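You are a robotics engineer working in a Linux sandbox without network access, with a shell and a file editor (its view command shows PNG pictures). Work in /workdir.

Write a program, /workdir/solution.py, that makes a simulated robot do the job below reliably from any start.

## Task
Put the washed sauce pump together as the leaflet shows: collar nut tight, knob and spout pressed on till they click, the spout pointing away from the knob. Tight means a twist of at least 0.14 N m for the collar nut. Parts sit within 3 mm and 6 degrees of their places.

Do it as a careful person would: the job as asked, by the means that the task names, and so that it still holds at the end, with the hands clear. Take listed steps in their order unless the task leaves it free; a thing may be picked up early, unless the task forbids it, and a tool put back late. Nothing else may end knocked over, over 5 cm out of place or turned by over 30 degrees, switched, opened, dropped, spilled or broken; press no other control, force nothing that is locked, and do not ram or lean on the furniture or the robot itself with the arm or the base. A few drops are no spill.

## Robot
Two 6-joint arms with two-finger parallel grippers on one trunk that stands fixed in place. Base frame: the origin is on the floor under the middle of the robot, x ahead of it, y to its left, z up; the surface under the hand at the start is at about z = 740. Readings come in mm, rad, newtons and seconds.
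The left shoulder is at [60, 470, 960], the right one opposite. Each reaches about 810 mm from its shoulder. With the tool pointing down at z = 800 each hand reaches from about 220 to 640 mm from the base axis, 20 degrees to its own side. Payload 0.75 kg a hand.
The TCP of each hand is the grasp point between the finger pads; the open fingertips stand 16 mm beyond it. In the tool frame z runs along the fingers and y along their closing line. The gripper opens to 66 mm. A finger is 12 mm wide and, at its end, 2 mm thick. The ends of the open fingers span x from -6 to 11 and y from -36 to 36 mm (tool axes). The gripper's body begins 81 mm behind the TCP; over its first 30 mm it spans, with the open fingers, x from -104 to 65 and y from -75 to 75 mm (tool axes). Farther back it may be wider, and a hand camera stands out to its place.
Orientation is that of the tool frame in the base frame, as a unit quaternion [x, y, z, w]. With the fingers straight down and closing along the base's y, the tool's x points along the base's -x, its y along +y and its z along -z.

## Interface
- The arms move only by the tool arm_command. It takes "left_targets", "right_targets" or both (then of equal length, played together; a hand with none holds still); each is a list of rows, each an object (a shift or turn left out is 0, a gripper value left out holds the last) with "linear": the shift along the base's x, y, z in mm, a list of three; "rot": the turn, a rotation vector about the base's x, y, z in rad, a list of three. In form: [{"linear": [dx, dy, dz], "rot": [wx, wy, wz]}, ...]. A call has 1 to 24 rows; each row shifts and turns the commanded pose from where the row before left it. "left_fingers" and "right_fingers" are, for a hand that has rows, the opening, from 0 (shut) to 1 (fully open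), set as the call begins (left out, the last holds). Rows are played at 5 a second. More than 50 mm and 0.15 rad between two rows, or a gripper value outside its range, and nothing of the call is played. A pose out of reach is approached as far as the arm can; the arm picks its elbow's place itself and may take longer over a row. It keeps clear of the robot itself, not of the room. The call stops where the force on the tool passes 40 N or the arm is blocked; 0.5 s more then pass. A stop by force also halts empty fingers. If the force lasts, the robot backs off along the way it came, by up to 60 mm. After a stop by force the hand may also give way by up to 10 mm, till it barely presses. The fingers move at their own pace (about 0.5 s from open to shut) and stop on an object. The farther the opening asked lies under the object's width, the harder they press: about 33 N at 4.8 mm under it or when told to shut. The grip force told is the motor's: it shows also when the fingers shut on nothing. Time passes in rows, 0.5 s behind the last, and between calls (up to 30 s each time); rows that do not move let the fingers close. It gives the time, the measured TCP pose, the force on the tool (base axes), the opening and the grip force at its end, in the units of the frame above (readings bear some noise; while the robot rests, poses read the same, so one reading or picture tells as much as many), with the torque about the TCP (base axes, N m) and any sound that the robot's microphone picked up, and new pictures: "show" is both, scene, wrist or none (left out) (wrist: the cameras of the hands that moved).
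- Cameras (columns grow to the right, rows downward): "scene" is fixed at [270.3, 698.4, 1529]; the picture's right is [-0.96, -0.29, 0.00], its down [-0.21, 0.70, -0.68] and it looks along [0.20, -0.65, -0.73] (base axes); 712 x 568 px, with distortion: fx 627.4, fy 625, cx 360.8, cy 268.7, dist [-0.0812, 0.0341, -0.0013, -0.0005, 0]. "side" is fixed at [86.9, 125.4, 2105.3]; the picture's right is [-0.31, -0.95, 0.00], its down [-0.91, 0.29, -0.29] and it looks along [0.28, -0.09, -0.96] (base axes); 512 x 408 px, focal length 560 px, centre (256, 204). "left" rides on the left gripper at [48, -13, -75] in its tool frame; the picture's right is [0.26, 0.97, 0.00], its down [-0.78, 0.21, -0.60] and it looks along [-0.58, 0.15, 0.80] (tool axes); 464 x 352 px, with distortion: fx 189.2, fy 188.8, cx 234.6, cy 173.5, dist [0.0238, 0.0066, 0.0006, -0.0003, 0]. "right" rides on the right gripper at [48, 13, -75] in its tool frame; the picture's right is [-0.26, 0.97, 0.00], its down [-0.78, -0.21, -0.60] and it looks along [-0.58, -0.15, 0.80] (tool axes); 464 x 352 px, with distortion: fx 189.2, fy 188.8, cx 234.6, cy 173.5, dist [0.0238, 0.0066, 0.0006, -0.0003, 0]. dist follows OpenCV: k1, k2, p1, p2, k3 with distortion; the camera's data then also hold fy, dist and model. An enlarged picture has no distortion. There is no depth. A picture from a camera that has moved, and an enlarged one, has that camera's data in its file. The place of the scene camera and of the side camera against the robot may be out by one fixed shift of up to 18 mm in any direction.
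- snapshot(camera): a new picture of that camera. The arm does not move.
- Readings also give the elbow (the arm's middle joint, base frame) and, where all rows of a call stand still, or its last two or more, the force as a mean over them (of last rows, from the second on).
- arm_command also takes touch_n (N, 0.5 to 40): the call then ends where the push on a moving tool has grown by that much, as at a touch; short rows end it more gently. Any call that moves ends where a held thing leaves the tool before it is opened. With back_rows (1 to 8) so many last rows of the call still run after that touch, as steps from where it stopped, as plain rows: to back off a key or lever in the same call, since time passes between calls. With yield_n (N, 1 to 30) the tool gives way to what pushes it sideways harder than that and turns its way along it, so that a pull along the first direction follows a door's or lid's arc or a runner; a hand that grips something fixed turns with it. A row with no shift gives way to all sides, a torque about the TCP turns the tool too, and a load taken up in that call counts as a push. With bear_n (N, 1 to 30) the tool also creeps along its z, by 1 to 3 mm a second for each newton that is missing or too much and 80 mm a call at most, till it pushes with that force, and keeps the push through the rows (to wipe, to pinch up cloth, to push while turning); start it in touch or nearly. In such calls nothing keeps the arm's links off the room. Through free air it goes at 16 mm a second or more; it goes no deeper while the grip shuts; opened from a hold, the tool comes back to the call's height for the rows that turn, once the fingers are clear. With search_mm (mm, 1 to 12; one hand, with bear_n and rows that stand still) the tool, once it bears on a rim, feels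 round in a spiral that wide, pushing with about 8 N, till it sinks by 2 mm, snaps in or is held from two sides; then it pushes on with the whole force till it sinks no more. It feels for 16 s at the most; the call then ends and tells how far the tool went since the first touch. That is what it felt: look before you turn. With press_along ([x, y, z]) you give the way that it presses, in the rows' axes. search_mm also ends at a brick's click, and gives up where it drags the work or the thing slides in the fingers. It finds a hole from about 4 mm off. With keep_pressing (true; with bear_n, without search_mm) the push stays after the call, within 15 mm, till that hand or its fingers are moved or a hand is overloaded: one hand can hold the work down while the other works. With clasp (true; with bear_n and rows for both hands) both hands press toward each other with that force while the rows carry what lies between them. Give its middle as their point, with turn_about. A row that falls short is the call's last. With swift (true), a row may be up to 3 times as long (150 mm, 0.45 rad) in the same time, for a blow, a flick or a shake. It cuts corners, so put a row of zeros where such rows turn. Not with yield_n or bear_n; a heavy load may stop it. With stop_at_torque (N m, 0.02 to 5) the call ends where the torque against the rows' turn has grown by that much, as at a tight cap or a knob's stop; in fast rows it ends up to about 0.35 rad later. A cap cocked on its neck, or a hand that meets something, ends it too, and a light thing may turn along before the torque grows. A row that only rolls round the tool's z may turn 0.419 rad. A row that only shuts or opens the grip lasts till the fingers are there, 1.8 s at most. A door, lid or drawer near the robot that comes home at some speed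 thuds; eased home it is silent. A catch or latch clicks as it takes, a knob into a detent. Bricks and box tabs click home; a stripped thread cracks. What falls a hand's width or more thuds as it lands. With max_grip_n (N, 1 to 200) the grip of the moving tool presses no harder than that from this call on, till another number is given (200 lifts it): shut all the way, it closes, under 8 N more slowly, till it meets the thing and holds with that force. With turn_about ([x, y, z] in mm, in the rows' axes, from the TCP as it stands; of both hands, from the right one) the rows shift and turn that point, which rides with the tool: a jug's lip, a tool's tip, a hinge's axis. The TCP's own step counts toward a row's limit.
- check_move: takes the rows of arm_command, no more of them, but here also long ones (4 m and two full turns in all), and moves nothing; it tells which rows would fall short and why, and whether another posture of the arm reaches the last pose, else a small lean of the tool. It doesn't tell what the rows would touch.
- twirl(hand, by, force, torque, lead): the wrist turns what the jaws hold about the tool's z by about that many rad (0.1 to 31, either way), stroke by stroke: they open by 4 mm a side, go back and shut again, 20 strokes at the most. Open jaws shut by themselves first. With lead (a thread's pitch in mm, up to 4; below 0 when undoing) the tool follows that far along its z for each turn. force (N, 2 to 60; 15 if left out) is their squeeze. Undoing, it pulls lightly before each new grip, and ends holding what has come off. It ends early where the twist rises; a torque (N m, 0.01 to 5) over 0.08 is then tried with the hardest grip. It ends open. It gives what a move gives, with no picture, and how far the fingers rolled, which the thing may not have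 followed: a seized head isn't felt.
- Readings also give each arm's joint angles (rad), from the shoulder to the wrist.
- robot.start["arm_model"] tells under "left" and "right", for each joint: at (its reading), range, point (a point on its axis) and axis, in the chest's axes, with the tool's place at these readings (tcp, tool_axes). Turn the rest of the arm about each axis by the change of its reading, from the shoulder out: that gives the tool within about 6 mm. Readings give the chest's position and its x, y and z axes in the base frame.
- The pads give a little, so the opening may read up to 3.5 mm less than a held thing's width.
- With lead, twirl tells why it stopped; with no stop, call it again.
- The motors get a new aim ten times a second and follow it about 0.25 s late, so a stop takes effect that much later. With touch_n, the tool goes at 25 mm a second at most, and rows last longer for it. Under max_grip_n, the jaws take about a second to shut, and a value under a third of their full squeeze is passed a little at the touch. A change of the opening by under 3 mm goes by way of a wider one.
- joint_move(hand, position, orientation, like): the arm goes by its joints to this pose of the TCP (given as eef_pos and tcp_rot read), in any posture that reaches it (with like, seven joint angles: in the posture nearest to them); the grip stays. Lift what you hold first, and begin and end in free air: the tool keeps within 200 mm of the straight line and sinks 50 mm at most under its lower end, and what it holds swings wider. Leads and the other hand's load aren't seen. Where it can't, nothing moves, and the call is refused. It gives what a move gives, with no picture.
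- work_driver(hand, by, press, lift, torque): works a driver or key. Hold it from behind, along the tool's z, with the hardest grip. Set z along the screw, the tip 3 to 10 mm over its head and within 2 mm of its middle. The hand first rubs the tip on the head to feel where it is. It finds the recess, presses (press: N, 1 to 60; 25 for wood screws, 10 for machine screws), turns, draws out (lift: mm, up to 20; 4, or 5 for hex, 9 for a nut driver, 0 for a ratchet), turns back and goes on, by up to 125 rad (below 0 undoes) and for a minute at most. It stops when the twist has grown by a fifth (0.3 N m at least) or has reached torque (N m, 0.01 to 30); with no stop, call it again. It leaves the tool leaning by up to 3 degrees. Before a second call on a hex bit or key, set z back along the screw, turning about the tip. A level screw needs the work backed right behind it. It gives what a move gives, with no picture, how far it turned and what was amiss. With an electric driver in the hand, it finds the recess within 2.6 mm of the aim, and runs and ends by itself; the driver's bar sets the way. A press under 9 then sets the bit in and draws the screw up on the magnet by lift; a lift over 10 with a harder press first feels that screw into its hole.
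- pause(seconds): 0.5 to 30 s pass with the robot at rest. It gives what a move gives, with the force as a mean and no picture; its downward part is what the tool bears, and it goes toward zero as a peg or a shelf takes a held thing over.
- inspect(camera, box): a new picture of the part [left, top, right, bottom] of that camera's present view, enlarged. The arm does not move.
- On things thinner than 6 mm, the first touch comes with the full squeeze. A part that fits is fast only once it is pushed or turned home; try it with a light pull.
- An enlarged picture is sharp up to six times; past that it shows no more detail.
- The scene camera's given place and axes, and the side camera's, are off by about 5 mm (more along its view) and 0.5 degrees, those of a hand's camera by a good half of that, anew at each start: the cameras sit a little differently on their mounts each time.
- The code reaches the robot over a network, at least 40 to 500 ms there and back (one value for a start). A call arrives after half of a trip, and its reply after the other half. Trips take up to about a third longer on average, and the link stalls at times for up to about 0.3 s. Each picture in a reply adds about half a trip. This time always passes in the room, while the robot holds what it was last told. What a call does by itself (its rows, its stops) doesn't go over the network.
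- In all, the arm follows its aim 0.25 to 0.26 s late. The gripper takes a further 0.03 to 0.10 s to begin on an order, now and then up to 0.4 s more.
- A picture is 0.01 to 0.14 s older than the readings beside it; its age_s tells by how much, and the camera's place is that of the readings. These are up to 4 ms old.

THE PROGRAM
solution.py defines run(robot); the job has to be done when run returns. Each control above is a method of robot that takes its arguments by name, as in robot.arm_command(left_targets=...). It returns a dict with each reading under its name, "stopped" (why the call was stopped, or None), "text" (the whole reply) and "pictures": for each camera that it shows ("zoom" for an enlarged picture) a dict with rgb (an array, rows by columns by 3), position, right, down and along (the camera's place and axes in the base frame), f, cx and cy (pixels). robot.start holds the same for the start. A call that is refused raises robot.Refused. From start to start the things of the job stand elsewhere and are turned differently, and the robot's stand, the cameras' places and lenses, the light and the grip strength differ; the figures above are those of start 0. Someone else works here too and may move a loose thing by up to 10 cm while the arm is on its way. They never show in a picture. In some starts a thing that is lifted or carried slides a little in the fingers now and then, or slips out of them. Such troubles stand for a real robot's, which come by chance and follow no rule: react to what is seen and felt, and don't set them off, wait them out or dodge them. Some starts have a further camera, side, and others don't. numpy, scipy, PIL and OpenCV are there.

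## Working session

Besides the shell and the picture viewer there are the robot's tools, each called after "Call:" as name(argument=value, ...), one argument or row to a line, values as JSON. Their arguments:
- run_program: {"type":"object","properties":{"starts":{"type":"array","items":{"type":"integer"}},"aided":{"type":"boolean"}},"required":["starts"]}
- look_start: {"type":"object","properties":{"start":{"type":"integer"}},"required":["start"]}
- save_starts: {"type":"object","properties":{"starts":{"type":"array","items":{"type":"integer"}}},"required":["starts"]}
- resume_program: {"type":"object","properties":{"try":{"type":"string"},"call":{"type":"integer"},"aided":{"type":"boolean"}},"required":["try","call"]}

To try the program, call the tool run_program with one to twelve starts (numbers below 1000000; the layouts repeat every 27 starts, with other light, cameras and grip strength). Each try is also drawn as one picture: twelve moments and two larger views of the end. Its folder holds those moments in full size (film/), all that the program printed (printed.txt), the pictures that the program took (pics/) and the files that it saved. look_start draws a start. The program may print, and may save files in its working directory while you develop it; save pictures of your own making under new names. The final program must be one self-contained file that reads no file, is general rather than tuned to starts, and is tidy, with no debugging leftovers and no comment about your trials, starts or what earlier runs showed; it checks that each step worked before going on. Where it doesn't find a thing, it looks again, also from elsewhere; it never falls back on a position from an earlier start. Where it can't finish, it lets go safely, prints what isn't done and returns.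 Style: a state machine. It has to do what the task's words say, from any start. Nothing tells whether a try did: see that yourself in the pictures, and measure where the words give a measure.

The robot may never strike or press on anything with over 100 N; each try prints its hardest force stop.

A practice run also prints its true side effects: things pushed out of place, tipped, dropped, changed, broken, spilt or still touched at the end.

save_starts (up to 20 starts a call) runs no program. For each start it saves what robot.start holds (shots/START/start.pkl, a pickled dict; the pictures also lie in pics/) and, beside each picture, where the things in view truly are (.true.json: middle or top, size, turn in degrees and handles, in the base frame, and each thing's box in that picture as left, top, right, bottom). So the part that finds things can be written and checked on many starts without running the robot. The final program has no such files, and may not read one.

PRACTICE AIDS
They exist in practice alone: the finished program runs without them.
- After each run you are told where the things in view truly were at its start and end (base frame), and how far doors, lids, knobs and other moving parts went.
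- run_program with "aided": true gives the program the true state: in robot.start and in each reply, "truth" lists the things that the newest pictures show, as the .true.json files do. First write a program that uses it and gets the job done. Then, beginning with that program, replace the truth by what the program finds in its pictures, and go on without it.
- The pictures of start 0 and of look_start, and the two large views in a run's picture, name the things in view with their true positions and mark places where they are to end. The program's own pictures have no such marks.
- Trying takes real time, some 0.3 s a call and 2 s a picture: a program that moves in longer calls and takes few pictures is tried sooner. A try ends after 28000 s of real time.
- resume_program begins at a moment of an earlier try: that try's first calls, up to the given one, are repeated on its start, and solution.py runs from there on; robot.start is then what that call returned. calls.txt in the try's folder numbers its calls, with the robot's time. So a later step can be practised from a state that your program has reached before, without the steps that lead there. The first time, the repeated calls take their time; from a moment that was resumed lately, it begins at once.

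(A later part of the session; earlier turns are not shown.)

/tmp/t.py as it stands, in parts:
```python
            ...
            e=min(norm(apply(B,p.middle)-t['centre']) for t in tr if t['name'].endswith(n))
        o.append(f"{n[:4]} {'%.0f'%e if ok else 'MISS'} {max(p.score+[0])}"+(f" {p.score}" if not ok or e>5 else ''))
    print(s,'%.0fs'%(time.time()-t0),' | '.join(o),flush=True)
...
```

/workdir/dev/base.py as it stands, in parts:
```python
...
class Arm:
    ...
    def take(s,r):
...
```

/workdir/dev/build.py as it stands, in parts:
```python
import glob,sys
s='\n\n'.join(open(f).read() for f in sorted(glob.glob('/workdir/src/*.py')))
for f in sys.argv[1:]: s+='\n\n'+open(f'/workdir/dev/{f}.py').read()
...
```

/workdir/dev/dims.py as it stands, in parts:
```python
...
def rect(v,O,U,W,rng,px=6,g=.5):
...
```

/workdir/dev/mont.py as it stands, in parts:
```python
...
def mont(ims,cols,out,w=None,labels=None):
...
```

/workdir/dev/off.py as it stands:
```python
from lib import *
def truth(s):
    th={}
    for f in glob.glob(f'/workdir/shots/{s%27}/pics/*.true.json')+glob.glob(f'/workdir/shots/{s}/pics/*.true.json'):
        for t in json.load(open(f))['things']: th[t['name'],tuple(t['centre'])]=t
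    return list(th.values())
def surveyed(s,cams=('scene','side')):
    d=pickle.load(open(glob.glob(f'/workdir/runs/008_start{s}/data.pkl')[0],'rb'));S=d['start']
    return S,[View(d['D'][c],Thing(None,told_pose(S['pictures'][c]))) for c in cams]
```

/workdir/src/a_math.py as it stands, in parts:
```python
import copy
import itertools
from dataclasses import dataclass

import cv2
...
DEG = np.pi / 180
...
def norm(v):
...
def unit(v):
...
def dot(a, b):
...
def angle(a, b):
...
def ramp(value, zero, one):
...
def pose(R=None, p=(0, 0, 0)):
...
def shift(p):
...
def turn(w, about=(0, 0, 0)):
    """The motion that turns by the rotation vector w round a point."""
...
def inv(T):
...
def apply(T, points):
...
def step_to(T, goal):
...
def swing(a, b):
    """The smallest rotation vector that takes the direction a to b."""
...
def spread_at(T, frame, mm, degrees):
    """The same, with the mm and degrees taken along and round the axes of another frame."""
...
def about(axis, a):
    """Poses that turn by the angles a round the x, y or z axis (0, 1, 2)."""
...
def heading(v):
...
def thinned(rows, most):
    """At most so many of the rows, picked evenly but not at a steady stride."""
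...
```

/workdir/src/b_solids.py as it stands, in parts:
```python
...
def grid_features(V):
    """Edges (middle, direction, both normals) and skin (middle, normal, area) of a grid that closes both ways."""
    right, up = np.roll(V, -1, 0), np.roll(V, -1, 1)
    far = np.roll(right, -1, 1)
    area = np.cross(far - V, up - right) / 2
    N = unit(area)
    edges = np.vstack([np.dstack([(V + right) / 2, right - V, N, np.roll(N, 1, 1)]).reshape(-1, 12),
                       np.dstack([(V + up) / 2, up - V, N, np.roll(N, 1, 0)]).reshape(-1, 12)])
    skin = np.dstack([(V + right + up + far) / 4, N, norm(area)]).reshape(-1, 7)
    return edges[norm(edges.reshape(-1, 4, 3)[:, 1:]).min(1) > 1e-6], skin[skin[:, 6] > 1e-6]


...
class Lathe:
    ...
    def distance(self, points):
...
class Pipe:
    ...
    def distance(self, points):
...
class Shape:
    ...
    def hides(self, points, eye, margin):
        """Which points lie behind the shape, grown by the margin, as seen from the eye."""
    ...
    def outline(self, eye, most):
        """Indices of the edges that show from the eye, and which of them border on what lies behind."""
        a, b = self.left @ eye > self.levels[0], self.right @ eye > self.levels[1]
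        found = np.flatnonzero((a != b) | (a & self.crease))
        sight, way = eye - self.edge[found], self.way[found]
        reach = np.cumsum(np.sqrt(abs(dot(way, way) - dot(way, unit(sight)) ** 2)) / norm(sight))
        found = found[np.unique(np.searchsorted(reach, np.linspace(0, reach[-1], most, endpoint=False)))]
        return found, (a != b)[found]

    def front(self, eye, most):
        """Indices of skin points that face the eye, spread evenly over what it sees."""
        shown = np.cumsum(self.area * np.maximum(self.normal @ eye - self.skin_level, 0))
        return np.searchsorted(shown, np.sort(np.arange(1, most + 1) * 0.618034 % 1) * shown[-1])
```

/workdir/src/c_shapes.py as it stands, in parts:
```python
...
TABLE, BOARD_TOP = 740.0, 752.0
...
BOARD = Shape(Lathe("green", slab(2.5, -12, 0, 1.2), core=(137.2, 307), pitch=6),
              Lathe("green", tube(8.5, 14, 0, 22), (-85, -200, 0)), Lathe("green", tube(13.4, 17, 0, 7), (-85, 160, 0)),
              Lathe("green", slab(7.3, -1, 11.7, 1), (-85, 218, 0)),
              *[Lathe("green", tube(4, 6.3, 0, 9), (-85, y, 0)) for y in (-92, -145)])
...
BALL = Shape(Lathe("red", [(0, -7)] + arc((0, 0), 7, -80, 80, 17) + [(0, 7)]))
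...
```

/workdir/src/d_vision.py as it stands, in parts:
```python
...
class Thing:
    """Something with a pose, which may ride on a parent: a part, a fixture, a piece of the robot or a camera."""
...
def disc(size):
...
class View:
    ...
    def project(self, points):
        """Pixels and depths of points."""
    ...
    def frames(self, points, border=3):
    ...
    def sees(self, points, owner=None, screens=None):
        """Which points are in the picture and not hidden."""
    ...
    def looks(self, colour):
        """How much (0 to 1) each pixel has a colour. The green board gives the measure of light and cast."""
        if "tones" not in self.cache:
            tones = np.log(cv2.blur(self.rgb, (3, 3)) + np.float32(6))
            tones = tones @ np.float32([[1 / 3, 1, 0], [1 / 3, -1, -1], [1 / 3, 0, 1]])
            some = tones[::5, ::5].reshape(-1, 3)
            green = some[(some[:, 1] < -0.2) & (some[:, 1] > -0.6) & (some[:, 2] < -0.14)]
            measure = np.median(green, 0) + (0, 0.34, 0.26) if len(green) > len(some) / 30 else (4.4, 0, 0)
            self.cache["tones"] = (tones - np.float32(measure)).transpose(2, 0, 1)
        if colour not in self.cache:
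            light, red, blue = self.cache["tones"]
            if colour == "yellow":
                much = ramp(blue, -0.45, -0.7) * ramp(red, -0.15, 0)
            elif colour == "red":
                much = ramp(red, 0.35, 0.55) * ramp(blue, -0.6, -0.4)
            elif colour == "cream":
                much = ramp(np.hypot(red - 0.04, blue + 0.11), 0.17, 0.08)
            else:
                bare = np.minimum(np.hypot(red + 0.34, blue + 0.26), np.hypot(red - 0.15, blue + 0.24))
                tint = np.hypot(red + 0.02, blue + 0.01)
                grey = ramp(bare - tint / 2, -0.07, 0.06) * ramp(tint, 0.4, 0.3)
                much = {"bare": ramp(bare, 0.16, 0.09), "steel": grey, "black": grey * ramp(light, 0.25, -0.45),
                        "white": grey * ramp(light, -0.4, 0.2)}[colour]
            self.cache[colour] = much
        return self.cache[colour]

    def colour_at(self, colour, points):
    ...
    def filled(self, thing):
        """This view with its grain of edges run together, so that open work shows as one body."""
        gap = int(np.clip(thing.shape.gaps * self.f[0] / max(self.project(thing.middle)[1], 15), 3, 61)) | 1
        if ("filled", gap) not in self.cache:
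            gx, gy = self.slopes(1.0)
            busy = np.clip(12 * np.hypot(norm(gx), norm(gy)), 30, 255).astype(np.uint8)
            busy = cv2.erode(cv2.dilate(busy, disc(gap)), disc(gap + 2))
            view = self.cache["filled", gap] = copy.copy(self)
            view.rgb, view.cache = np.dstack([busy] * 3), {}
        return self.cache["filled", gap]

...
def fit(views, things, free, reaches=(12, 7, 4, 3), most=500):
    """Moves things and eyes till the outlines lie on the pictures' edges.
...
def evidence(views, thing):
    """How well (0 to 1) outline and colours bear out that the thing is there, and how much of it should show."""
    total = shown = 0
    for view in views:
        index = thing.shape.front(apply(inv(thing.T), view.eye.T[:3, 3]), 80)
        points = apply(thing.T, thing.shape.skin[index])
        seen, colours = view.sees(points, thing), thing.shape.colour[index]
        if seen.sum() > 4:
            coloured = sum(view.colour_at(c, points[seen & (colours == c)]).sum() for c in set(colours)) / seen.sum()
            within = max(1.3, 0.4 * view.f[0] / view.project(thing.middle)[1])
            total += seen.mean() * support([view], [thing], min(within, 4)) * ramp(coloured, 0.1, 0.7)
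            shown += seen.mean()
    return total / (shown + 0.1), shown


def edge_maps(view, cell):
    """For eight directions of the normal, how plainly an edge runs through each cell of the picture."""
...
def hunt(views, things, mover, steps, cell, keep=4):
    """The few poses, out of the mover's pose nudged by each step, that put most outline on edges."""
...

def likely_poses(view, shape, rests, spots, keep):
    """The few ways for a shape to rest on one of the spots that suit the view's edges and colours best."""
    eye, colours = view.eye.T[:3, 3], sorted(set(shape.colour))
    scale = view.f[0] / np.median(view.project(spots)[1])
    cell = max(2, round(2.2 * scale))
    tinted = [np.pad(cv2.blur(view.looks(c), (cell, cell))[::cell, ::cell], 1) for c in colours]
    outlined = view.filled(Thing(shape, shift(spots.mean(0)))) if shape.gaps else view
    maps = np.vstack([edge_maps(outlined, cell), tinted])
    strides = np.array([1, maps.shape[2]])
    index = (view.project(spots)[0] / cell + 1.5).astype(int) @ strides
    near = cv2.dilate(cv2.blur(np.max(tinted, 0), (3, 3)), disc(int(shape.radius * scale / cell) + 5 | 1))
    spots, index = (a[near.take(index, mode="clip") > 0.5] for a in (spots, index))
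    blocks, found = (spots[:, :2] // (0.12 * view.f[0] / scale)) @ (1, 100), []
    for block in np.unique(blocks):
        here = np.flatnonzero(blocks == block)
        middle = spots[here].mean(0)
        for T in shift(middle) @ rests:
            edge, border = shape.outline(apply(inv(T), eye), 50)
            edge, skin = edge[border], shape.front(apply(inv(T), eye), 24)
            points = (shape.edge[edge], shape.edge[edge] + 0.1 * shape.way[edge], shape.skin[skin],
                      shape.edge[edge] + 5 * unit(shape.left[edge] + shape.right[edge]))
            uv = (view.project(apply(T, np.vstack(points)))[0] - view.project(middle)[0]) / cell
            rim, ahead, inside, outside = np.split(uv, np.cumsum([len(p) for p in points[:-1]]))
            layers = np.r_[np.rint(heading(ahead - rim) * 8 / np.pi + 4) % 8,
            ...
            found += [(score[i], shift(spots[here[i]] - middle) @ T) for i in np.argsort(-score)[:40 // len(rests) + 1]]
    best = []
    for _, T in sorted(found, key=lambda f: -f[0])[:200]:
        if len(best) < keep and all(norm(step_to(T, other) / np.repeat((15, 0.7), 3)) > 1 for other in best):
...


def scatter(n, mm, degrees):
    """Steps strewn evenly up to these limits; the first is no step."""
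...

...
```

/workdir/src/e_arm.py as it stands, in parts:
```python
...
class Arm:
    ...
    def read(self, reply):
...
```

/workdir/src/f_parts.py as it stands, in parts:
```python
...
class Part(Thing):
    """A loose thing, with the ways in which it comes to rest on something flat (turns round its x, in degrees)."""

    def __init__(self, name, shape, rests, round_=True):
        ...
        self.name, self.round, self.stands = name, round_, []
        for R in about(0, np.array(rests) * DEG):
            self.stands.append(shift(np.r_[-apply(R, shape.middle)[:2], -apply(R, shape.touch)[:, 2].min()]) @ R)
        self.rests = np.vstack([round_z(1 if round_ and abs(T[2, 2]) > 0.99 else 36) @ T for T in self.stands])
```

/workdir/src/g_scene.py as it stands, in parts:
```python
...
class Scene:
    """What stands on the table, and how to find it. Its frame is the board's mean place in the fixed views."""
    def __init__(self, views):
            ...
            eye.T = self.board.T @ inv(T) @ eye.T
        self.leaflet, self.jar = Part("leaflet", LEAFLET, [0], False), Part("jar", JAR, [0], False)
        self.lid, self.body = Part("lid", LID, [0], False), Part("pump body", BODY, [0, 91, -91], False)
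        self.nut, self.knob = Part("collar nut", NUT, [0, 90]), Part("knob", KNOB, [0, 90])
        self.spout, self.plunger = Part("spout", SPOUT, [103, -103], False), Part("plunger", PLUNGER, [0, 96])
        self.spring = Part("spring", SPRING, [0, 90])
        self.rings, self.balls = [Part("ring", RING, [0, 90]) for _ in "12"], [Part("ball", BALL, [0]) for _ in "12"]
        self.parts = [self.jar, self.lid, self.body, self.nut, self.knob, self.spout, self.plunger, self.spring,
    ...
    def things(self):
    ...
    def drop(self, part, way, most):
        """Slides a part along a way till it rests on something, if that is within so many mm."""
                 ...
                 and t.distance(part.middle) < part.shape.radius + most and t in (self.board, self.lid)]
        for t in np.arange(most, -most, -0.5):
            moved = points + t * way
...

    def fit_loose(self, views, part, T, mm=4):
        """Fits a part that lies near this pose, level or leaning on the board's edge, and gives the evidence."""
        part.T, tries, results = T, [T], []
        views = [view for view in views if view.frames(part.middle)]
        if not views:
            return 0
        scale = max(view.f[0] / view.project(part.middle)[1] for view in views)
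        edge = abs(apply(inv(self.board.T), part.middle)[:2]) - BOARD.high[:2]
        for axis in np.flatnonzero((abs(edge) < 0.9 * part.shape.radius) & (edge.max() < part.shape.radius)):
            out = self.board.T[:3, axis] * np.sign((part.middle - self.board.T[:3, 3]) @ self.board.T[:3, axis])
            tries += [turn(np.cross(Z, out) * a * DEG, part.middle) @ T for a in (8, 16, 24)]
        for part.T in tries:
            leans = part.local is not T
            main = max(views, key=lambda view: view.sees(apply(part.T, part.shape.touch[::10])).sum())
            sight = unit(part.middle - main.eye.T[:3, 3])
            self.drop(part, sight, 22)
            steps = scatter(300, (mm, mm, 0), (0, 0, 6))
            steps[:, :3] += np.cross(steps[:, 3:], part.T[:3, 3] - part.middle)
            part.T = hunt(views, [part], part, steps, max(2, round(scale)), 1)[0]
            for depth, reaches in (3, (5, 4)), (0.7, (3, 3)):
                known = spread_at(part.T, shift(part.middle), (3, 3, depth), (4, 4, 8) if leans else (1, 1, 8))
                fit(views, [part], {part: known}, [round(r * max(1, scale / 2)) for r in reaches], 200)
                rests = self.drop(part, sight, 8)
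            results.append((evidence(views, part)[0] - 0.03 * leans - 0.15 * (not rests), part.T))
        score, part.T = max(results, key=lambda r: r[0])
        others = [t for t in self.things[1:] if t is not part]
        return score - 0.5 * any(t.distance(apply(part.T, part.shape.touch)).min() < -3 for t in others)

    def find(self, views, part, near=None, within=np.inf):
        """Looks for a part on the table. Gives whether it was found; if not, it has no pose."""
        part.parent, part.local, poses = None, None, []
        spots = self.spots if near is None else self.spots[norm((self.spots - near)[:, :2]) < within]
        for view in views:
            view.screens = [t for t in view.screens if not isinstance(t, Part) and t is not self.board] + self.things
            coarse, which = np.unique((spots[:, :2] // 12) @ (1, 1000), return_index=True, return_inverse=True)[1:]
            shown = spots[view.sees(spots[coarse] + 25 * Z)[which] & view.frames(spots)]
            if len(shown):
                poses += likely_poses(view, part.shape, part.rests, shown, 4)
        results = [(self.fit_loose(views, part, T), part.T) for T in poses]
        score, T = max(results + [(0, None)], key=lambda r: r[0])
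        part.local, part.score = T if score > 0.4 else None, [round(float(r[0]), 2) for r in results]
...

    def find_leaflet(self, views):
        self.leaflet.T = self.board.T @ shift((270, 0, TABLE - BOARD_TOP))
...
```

View /workdir/v/a.png

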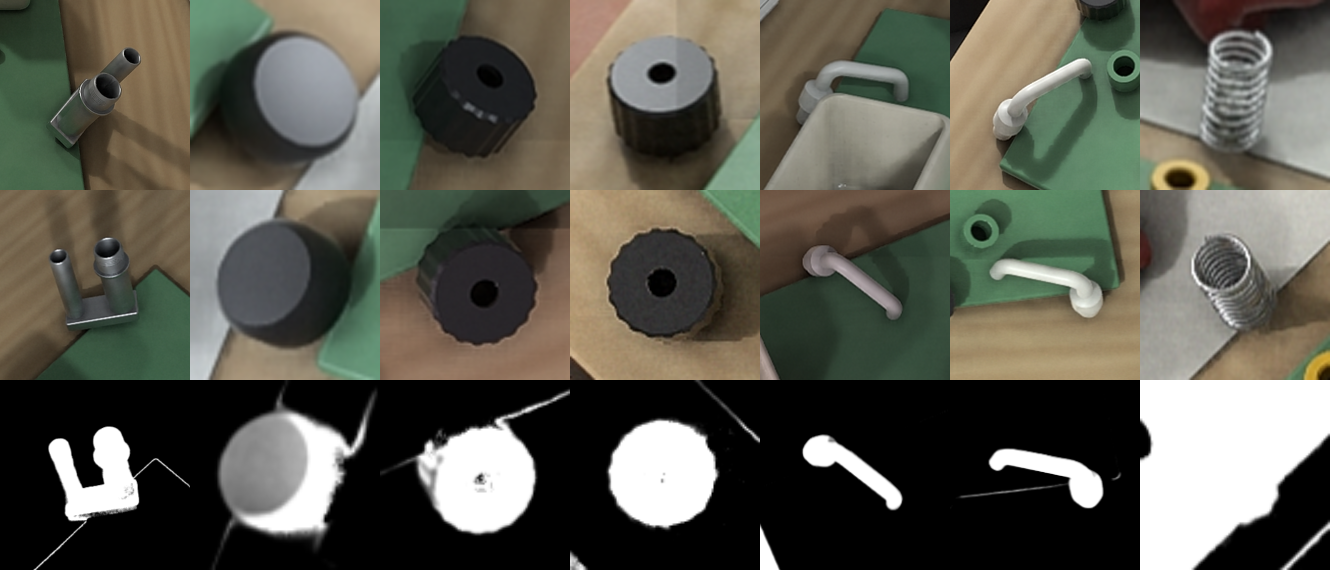

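```bash
cd /workdir && python3 - <<'E'
s=open('src/b_solids.py').read()
s=s.replace('''    return edges[norm(edges.reshape(-1, 4, 3)[:, 1:]).min(1) > 1e-6], skin[skin[:, 6] > 1e-6]''','''    bulge = np.ravel([dot(N - np.roll(N, 1, k), np.roll(V, -1, k) - np.roll(V, 1, k)) for k in (1, 0)])
    edges = edges[(bulge > 1e-4) | (angle(edges[:, 6:9], edges[:, 9:]) > 40 * DEG)]
    return edges[norm(edges.reshape(-1, 4, 3)[:, 1:]).min(1) > 1e-6], skin[skin[:, 6] > 1e-6]''')
open('src/b_solids.py','w').write(s)
s=open('src/d_vision.py').read()
s=s.replace('"black": grey * ramp(light, 0.25, -0.45)','"black": grey * ramp(light, 1.0, -0.45)')
s=s.replace('''            busy = cv2.erode(cv2.dilate(busy, disc(gap)), disc(gap + 2))
            view = self.cache["filled", gap] = copy.copy(self)
            view.rgb, view.cache = np.dstack([busy] * 3), {}
''','''            busy = cv2.dilate(cv2.erode(cv2.erode(cv2.dilate(busy, disc(gap)), disc(gap + 2)), disc(gap)), disc(gap))
            wire = cv2.dilate(np.uint8(255 * self.looks("steel")), disc(gap)) * np.float32(ramp(busy, 60, 150) / 255)
            view = self.cache["filled", gap] = copy.copy(self)
            view.rgb, view.cache = np.dstack([busy] * 3), {"steel": wire}
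''')
s=s.replace('''            coloured = sum(view.colour_at(c''','''            tinted = view.filled(thing) if thing.shape.gaps else view
            coloured = sum(tinted.colour_at(c''')
s=s.replace('''def likely_poses(view, shape, rests, spots, keep):
    """The few ways for a shape to rest on one of the spots that suit the view's edges and colours best."""
''','''def likely_poses(view, shape, rests, spots):
    """Ways for a shape to rest on the spots, each with how well it suits the view's edges and colours."""
''')
s=s.replace('''    outlined = view.filled(Thing(shape, shift(spots.mean(0)))) if shape.gaps else view
    maps = np.vstack([edge_maps(outlined, cell), tinted])''','''    maps = np.vstack([edge_maps(view, cell), tinted])''')
s=s.replace('''    cell = max(2, round(2.2 * scale))
''','''    cell = max(3, round(2.2 * scale))
    view = view.filled(Thing(shape, shift(spots.mean(0)))) if shape.gaps else view
''')
s=s.replace('''            edge, border = shape.outline(apply(inv(T), eye), 50)
            edge, skin = edge[border], shape.front(apply(inv(T), eye), 24)
''','''            edge, skin = shape.aspect(tuple(np.rint(5 * unit((eye - middle) @ T[:3, :3]))))
''')
a=s.index("    best = []\n    for _, T in sorted(found");b=s.index("def scatter")
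s=s[:a]+'''    return found


def distinct(found, keep):
    """The best few scored poses that differ from each other."""
    best = []
    for _, T in sorted(found, key=lambda f: -f[0])[:300]:
        if len(best) < keep and all(norm(step_to(T, other) / np.repeat((15, 0.7), 3)) > 1 for other in best):
            best.append(T)
    return best


'''+s[b:]
open('src/d_vision.py','w').write(s)
s=open('src/b_solids.py').read()
s+='''
    @functools.cache
    def aspect(self, way):
        """Indices of a few edges and skin points that show from far off in a direction."""
        eye = 900 * unit(np.add(way, (0.11, 0.13, 0.17)))
        edge, border = self.outline(eye, 60)
        return edge[border & ~self.hides(self.edge[edge], eye, -0.4)], self.front(eye, 24)
'''
open('src/b_solids.py','w').write(s)
s=open('src/a_math.py').read().replace("import itertools","import functools\nimport itertools").replace("from dataclasses import dataclass\n","")
open('src/a_math.py','w').write(s)
s=open('src/f_parts.py').read()
s=s.replace("(turns round its x, in degrees)","(rotation vectors, degrees)").replace("for R in about(0, np.array(rests) * DEG):","for R in map(turn, np.array(rests) * DEG):").replace("else 36)","else 36 if shape.radius > 30 else 12)")
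open('src/f_parts.py','w').write(s)
s=open('src/g_scene.py').read()
s=s.replace("[0], False","[0 * X], False").replace("[0, 91, -91]","[0 * X, 91 * X, -91 * X]").replace("[0, 90]","[0 * X, 90 * X]").replace("[103, -103]","[103 * X, -103 * X, 31 * Y]").replace("[0, 96]","[0 * X, 96 * X]").replace("BALL, [0])","BALL, [0 * X])")
a=s.index("    def fit_loose(");b=s.index("    def find_leaflet")
s=s[:a]+'''    def fit_loose(self, views, part, T, mm=4):
        """Fits a part that lies near this pose, level or leaning on something, and gives the evidence for it."""
        part.T, results = T, []
        views = [view for view in views if view.frames(part.middle)]
        if not views:
            return 0
        scale = max(view.f[0] / view.project(part.middle)[1] for view in views)
        main = max(views, key=lambda view: view.sees(apply(T, part.shape.touch[::10])).sum())
        sight = unit(part.middle - main.eye.T[:3, 3])
        for lean in 7, 0.5:
            if lean < 1:
                up = min((part.T[:3, :3] @ stand[2, :3] for stand in part.stands), key=lambda up: angle(up, Z))
                part.T = turn(swing(up, Z), part.middle) @ part.T
            self.drop(part, sight, 22)
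            steps = scatter(400, (mm, mm, 0), (lean, lean, 6))
            steps[:, :3] += np.cross(steps[:, 3:], part.T[:3, 3] - part.middle)
            part.T, mm = hunt(views, [part], part, steps, max(3, round(scale)), 1)[0], 2
            for depth, reaches in (3, (6, 4)), (0.7, (3, 3)):
                known = spread_at(part.T, shift(part.middle), (3, 3, depth), (lean, lean, 8))
                fit(views, [part], {part: known}, [round(r * max(1, scale / 2)) for r in reaches], 200)
                free, rests = part.T, self.drop(part, sight, 8)
            aloft = abs(free - part.T)[2, 3] if rests else 8
            part.T = free
            results.append((evidence(views, part)[0] - 0.005 * lean - 0.03 * max(aloft - 2, 0), part.T))
        score, part.T = max(results, key=lambda r: r[0])
        others = [t for t in self.things[1:] if t is not part]
        return score - 0.5 * any(t.distance(apply(part.T, part.shape.touch)).min() < -3 for t in others)

    def guesses(self, view, part, spots):
        """Likely poses of a part on these spots, level or leaning off an edge of the board."""
        coarse, which = np.unique((spots[:, :2] // 12) @ (1, 1000), return_index=True, return_inverse=True)[1:]
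        spots = spots[view.sees(spots[coarse] + 25 * Z)[which] & view.frames(spots)]
        ways = [(part.rests, spots)]
        for out in (X, -X, Y, -Y) * (part.shape is not BALL):
            at = apply(inv(self.board.T), spots)
            beyond = at @ out - abs(out) @ BOARD.high
            band = spots[(abs(beyond - 8) < 0.6 * part.shape.radius) & (abs(at) < BOARD.high + 30).all(1)]
            lean = turn(self.board.T[:3, :3] @ np.cross(Z, out) * min(17, 800 / part.shape.radius) * DEG)
            ways.append((lean @ part.rests, np.c_[band[:, :2], np.full(len(band), TABLE + 8)]))
        return distinct([f for rests, at in ways if len(at) for f in likely_poses(view, part.shape, rests, at)], 5)

    def find(self, views, part, near=None, within=np.inf):
        """Looks for a part on the table. Gives whether it was found; if not, it has no pose."""
        part.parent, part.local, results = None, None, [(0.42, None)]
        spots = self.spots if near is None else self.spots[norm((self.spots - near)[:, :2]) < within]
        for view in views:
            view.screens = [t for t in view.screens if not isinstance(t, Part) and t is not self.board] + self.things
        for rank, poses in enumerate(itertools.zip_longest(*[self.guesses(view, part, spots) for view in views])):
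            results += [(self.fit_loose(views, part, T), part.T) for T in poses if T is not None]
            if max(score for score, _ in results) > 0.85 - 0.1 * rank:
                break
        part.score, part.local = max(results, key=lambda r: r[0])
        return part.local is not None

'''+s[b:]
open('src/g_scene.py','w').write(s)
s=open('/tmp/t.py').read()
s=s.replace(""" {max(p.score+[0])}"+(f" {p.score}" if not ok or e>5 else ''))""",""" {p.score:.2f}")""")
open('dev/t_find.py','w').write(s)
E
export OMP_NUM_THREADS=1 OPENBLAS_NUM_THREADS=1; python3 dev/t_find.py scene,side 0 4 5 9 > /tmp/o1 2>&1 & python3 -m cProfile -o /tmp/prof dev/t_find.py scene,side 10 12 14 15; wait; cat /tmp/o1; python3 -c "
import pstats;pstats.Stats('/tmp/prof').sort_stats('cumtime').print_stats(26)" | tail -26 | awk '{print $1,$2,$4,$6}' | sed 's/\/workdir\/src\///'
```

```text
10 40s leaf 0.76 | jar 1 0.85 | lid 4 0.72 | body 1 0.74 | nut 1 0.75 | knob 1 0.78 | spou 2 0.82 | plun 1 0.70 | spri 1 0.85 | ring 0 0.88 | ring 0 0.81 | ball 0 0.90 | ball 0 0.89
12 39s leaf 0.86 | jar 1 0.87 | lid 3 0.67 | body 1 0.62 | nut 1 0.84 | knob 1 0.90 | spou 1 0.83 | plun 7 0.49 | spri 1 0.80 | ring 0 0.90 | ring 0 0.89 | ball 0 0.90 | ball 0 0.90
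14 41s leaf 0.66 | jar 5 0.71 | lid 2 0.78 | body 2 0.72 | nut 1 0.83 | knob 1 0.64 | spou 1 0.81 | plun 1 0.48 | spri 3 0.52 | ring 1 0.85 | ring 1 0.80 | ball 0 0.89 | ball 1 0.90
15 33s leaf 0.88 | jar 1 0.84 | lid 4 0.70 | body 1 0.69 | nut 1 0.70 | knob 1 0.86 | spou 1 0.84 | plun 1 0.80 | spri 1 0.73 | ring 1 0.86 | ring 0 0.91 | ball 1 0.90 | ball 1 0.88
0 30s leaf 0.88 | jar 2 0.82 | lid 2 0.71 | body 1 0.67 | nut 1 0.71 | knob 0 0.84 | spou 2 0.48 | plun 2 0.67 | spri 1 0.84 | ring 0 0.87 | ring 1 0.87 | ball 1 0.90 | ball 1 0.90
4 26s leaf 0.85 | jar 1 0.87 | lid 3 0.73 | body 1 0.78 | nut 1 0.79 | knob 2 0.84 | spou 2 0.83 | plun 0 0.77 | spri 1 0.55 | ring 0 0.91 | ring 1 0.82 | ball 0 0.90 | ball 1 0.90
5 29s leaf 0.72 | jar 1 0.66 | lid 2 0.69 | body 1 0.73 | nut 0 0.68 | knob 0 0.79 | spou 1 0.80 | plun 1 0.70 | spri 37 0.46 | ring 0 0.85 | ring 0 0.70 | ball 0 0.88 | ball 0 0.86
9 32s leaf 0.98 | jar 1 0.85 | lid 4 0.72 | body 1 0.75 | nut 0 0.85 | knob 0 0.86 | spou 2 0.79 | plun 1 0.66 | spri 1 0.78 | ring 0 0.86 | ring 0 0.84 | ball 0 0.90 | ball 0 0.89
48 0.010 145.169 g_scene.py:105(find)
96 0.633 103.330 g_scene.py:92(guesses)
416 30.297 100.286 d_vision.py:297(likely_poses)
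214 0.060 41.826 g_scene.py:64(fit_loose)
1284 0.454 17.241 g_scene.py:51(drop)
40596 0.090 16.771 d_vision.py:28(distance)
340112 9.970 15.645 d_vision.py:52(project)
42059 0.424 15.413 b_solids.py:176(distance)
225522 9.330 14.518 b_solids.py:63(distance)
906 0.445 12.052 d_vision.py:197(fit)
440 2.380 11.874 d_vision.py:276(hunt)
5048 0.634 11.258 d_vision.py:66(sees)
154493 11.145 11.145 {method
2270 0.034 10.215 d_vision.py:191(outlines)
3668 0.137 9.844 d_vision.py:149(__init__)
14289 2.092 7.145 b_solids.py:182(hides)
426992 2.369 7.042 a_math.py:20(unit)
570020 1.138 6.231 a_math.py:16(norm)
592985 1.674 6.205 a_math.py:25(dot)
1472 1.445 5.544 d_vision.py:252(edge_maps)
428 0.070 5.072 d_vision.py:236(evidence)
   
   
```

```bash
cd /workdir && python3 - <<'E'
s=open('src/b_solids.py').read()
a=s.index('        """Indices of a few edges and skin')
s=s[:a]+'''        """From far off in a direction: 24 points each on, along, just outside and inside the outline, and colours."""
        eye = 900 * unit(np.add(way, (0.11, 0.13, 0.17)))
        (edge, border), skin = self.outline(eye, 120), self.front(eye, 24)
        edge = np.resize(thinned(edge[border & ~self.hides(self.edge[edge], eye, -0.4)], 40), 40)
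        rim, out = self.edge[edge], unit(self.left[edge] + self.right[edge])
        return np.vstack([rim, rim + 0.1 * self.way[edge], rim[::2] + 5 * out[::2], self.skin[skin]]), self.colour[skin]
'''.replace("24 points each on, along, just outside and inside the outline, and colours","points on, along, just outside and inside the outline, with the colours")
open('src/b_solids.py','w').write(s)
s=open('src/d_vision.py').read()
a=s.index("        for T in shift(middle) @ rests:");b=s.index("    return found\n\n\ndef distinct")
s=s[:a]+'''        ways = np.rint(5 * unit((eye - middle) @ rests[:, :3, :3])).tolist()
        points, tints = (np.array(a) for a in zip(*[shape.aspect(tuple(way)) for way in ways]))
        uv = (view.project(apply(rests, points) + middle)[0] - view.project(middle)[0]) / cell
        rim, _, outside, inside = np.split(np.rint(uv).astype(int) @ strides, [40, 80, 100], 1)
        rim += np.rint(heading(uv[:, 40:80] - uv[:, :40]) * 8 / np.pi + 4).astype(int) % 8 * maps[0].size
        inside += (8 + np.searchsorted(colours, tints)) * maps[0].size
        spot, rest = np.nonzero(maps.take(index[here, None, None] + inside[:, ::4], mode="clip").mean(-1) > 0.45)
        score = sum(weight * maps.take(index[here[spot], None] + offsets[rest], mode="clip").mean(-1)
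                    for weight, offsets in ((3, rim), (1, inside), (-0.6, outside + 8 * maps[0].size)))
        found += [(score[i], shift(spots[here[spot[i]]]) @ rests[rest[i]]) for i in np.argsort(-score)[:25]]
'''+s[b:]
open('src/d_vision.py','w').write(s)
s=open('src/g_scene.py').read()
a=s.index("        for t in np.arange(most, -most, -0.5):");b=s.index("    def fit_loose")
s=s[:a]+'''        above, below = -most, most
        while below - above > 0.4:
            t = (above + below) / 2
            moved = points + t * way
            free = min([moved[:, 2].min() - TABLE] + [thing.distance(moved).min() for thing in under]) > -0.3
            above, below = (t, below) if free else (above, t)
        if -most < above and below < most:
            part.T = shift(above * way) @ part.T
        return -most < above and below < most

'''+s[b:]
open('src/g_scene.py','w').write(s)
E
export OMP_NUM_THREADS=1 OPENBLAS_NUM_THREADS=1; python3 dev/t_find.py scene 0 4 5 9 > /tmp/o1 2>&1 & python3 dev/t_find.py scene 10 12 14 15; wait; cat /tmp/o1
cat > /tmp/u.py <<'E'
import sys,time; sys.path.insert(0,'/workdir/dev')
from off import *
from dims import rect
S,V=surveyed(5);W=Scene(V)
ims=[rect(v,np.array([0,0,833.]),-Y,X,(-600,600,-100,300),1,.6) for v in V]
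mont(ims,1,'v/a.png',900)
E
python3 /tmp/u.py
```

```text
10 10s leaf 0.87 | jar 1 0.81 | lid 8 0.84 | body 2 0.70 | nut 1 0.69 | knob 1 0.72 | spou 1 0.77 | plun 1 0.64 | spri 1 0.79 | ring 0 0.81 | ring 1 0.67 | ball 0 0.86 | ball 0 0.81
12 8s leaf 0.78 | jar 1 0.81 | lid 7 0.78 | body 1 0.55 | nut 1 0.76 | knob 0 0.85 | spou 1 0.77 | plun 6 0.61 | spri 1 0.78 | ring 1 0.84 | ring 1 0.83 | ball 0 0.87 | ball 1 0.87
14 10s leaf 0.49 | jar 4 0.78 | lid 9 0.61 | body 3 0.71 | nut 1 0.76 | knob 4 0.54 | spou 1 0.79 | plun 4 0.58 | spri 6 0.52 | ring 2 0.76 | ring 1 0.68 | ball 2 0.87 | ball 2 0.86
15 7s leaf 0.87 | jar 1 0.80 | lid 8 0.81 | body 0 0.66 | nut 1 0.71 | knob 3 0.83 | spou 1 0.81 | plun 2 0.77 | spri 2 0.70 | ring 1 0.86 | ring 1 0.85 | ball 1 0.86 | ball 2 0.75
0 9s leaf 0.96 | jar 2 0.76 | lid 6 0.84 | body 1 0.65 | nut 1 0.69 | knob 0 0.77 | spou 3 0.56 | plun 1 0.72 | spri 1 0.85 | ring 0 0.78 | ring 6 0.64 | ball 2 0.87 | ball 2 0.87
4 8s leaf 0.8 | jar 1 0.80 | lid 7 0.84 | body 2 0.72 | nut 1 0.79 | knob 2 0.84 | spou 9 0.71 | plun 1 0.81 | spri 8 0.59 | ring 1 0.85 | ring 2 0.85 | ball 2 0.87 | ball 2 0.87
5 10s leaf 0.72 | jar MISS 0.42 | lid 10 0.86 | body 1 0.76 | nut 0 0.45 | knob 0 0.71 | spou 1 0.73 | plun 51 0.52 | spri 347 0.60 | ring 0 0.74 | ring 1 0.54 | ball 1 0.85 | ball 1 0.76
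9 9s leaf 0.96 | jar 1 0.81 | lid 7 0.85 | body 0 0.79 | nut 1 0.82 | knob 1 0.77 | spou 0 0.71 | plun 1 0.56 | spri 1 0.77 | ring 1 0.86 | ring 1 0.73 | ball 0 0.86 | ball 0 0.86
```

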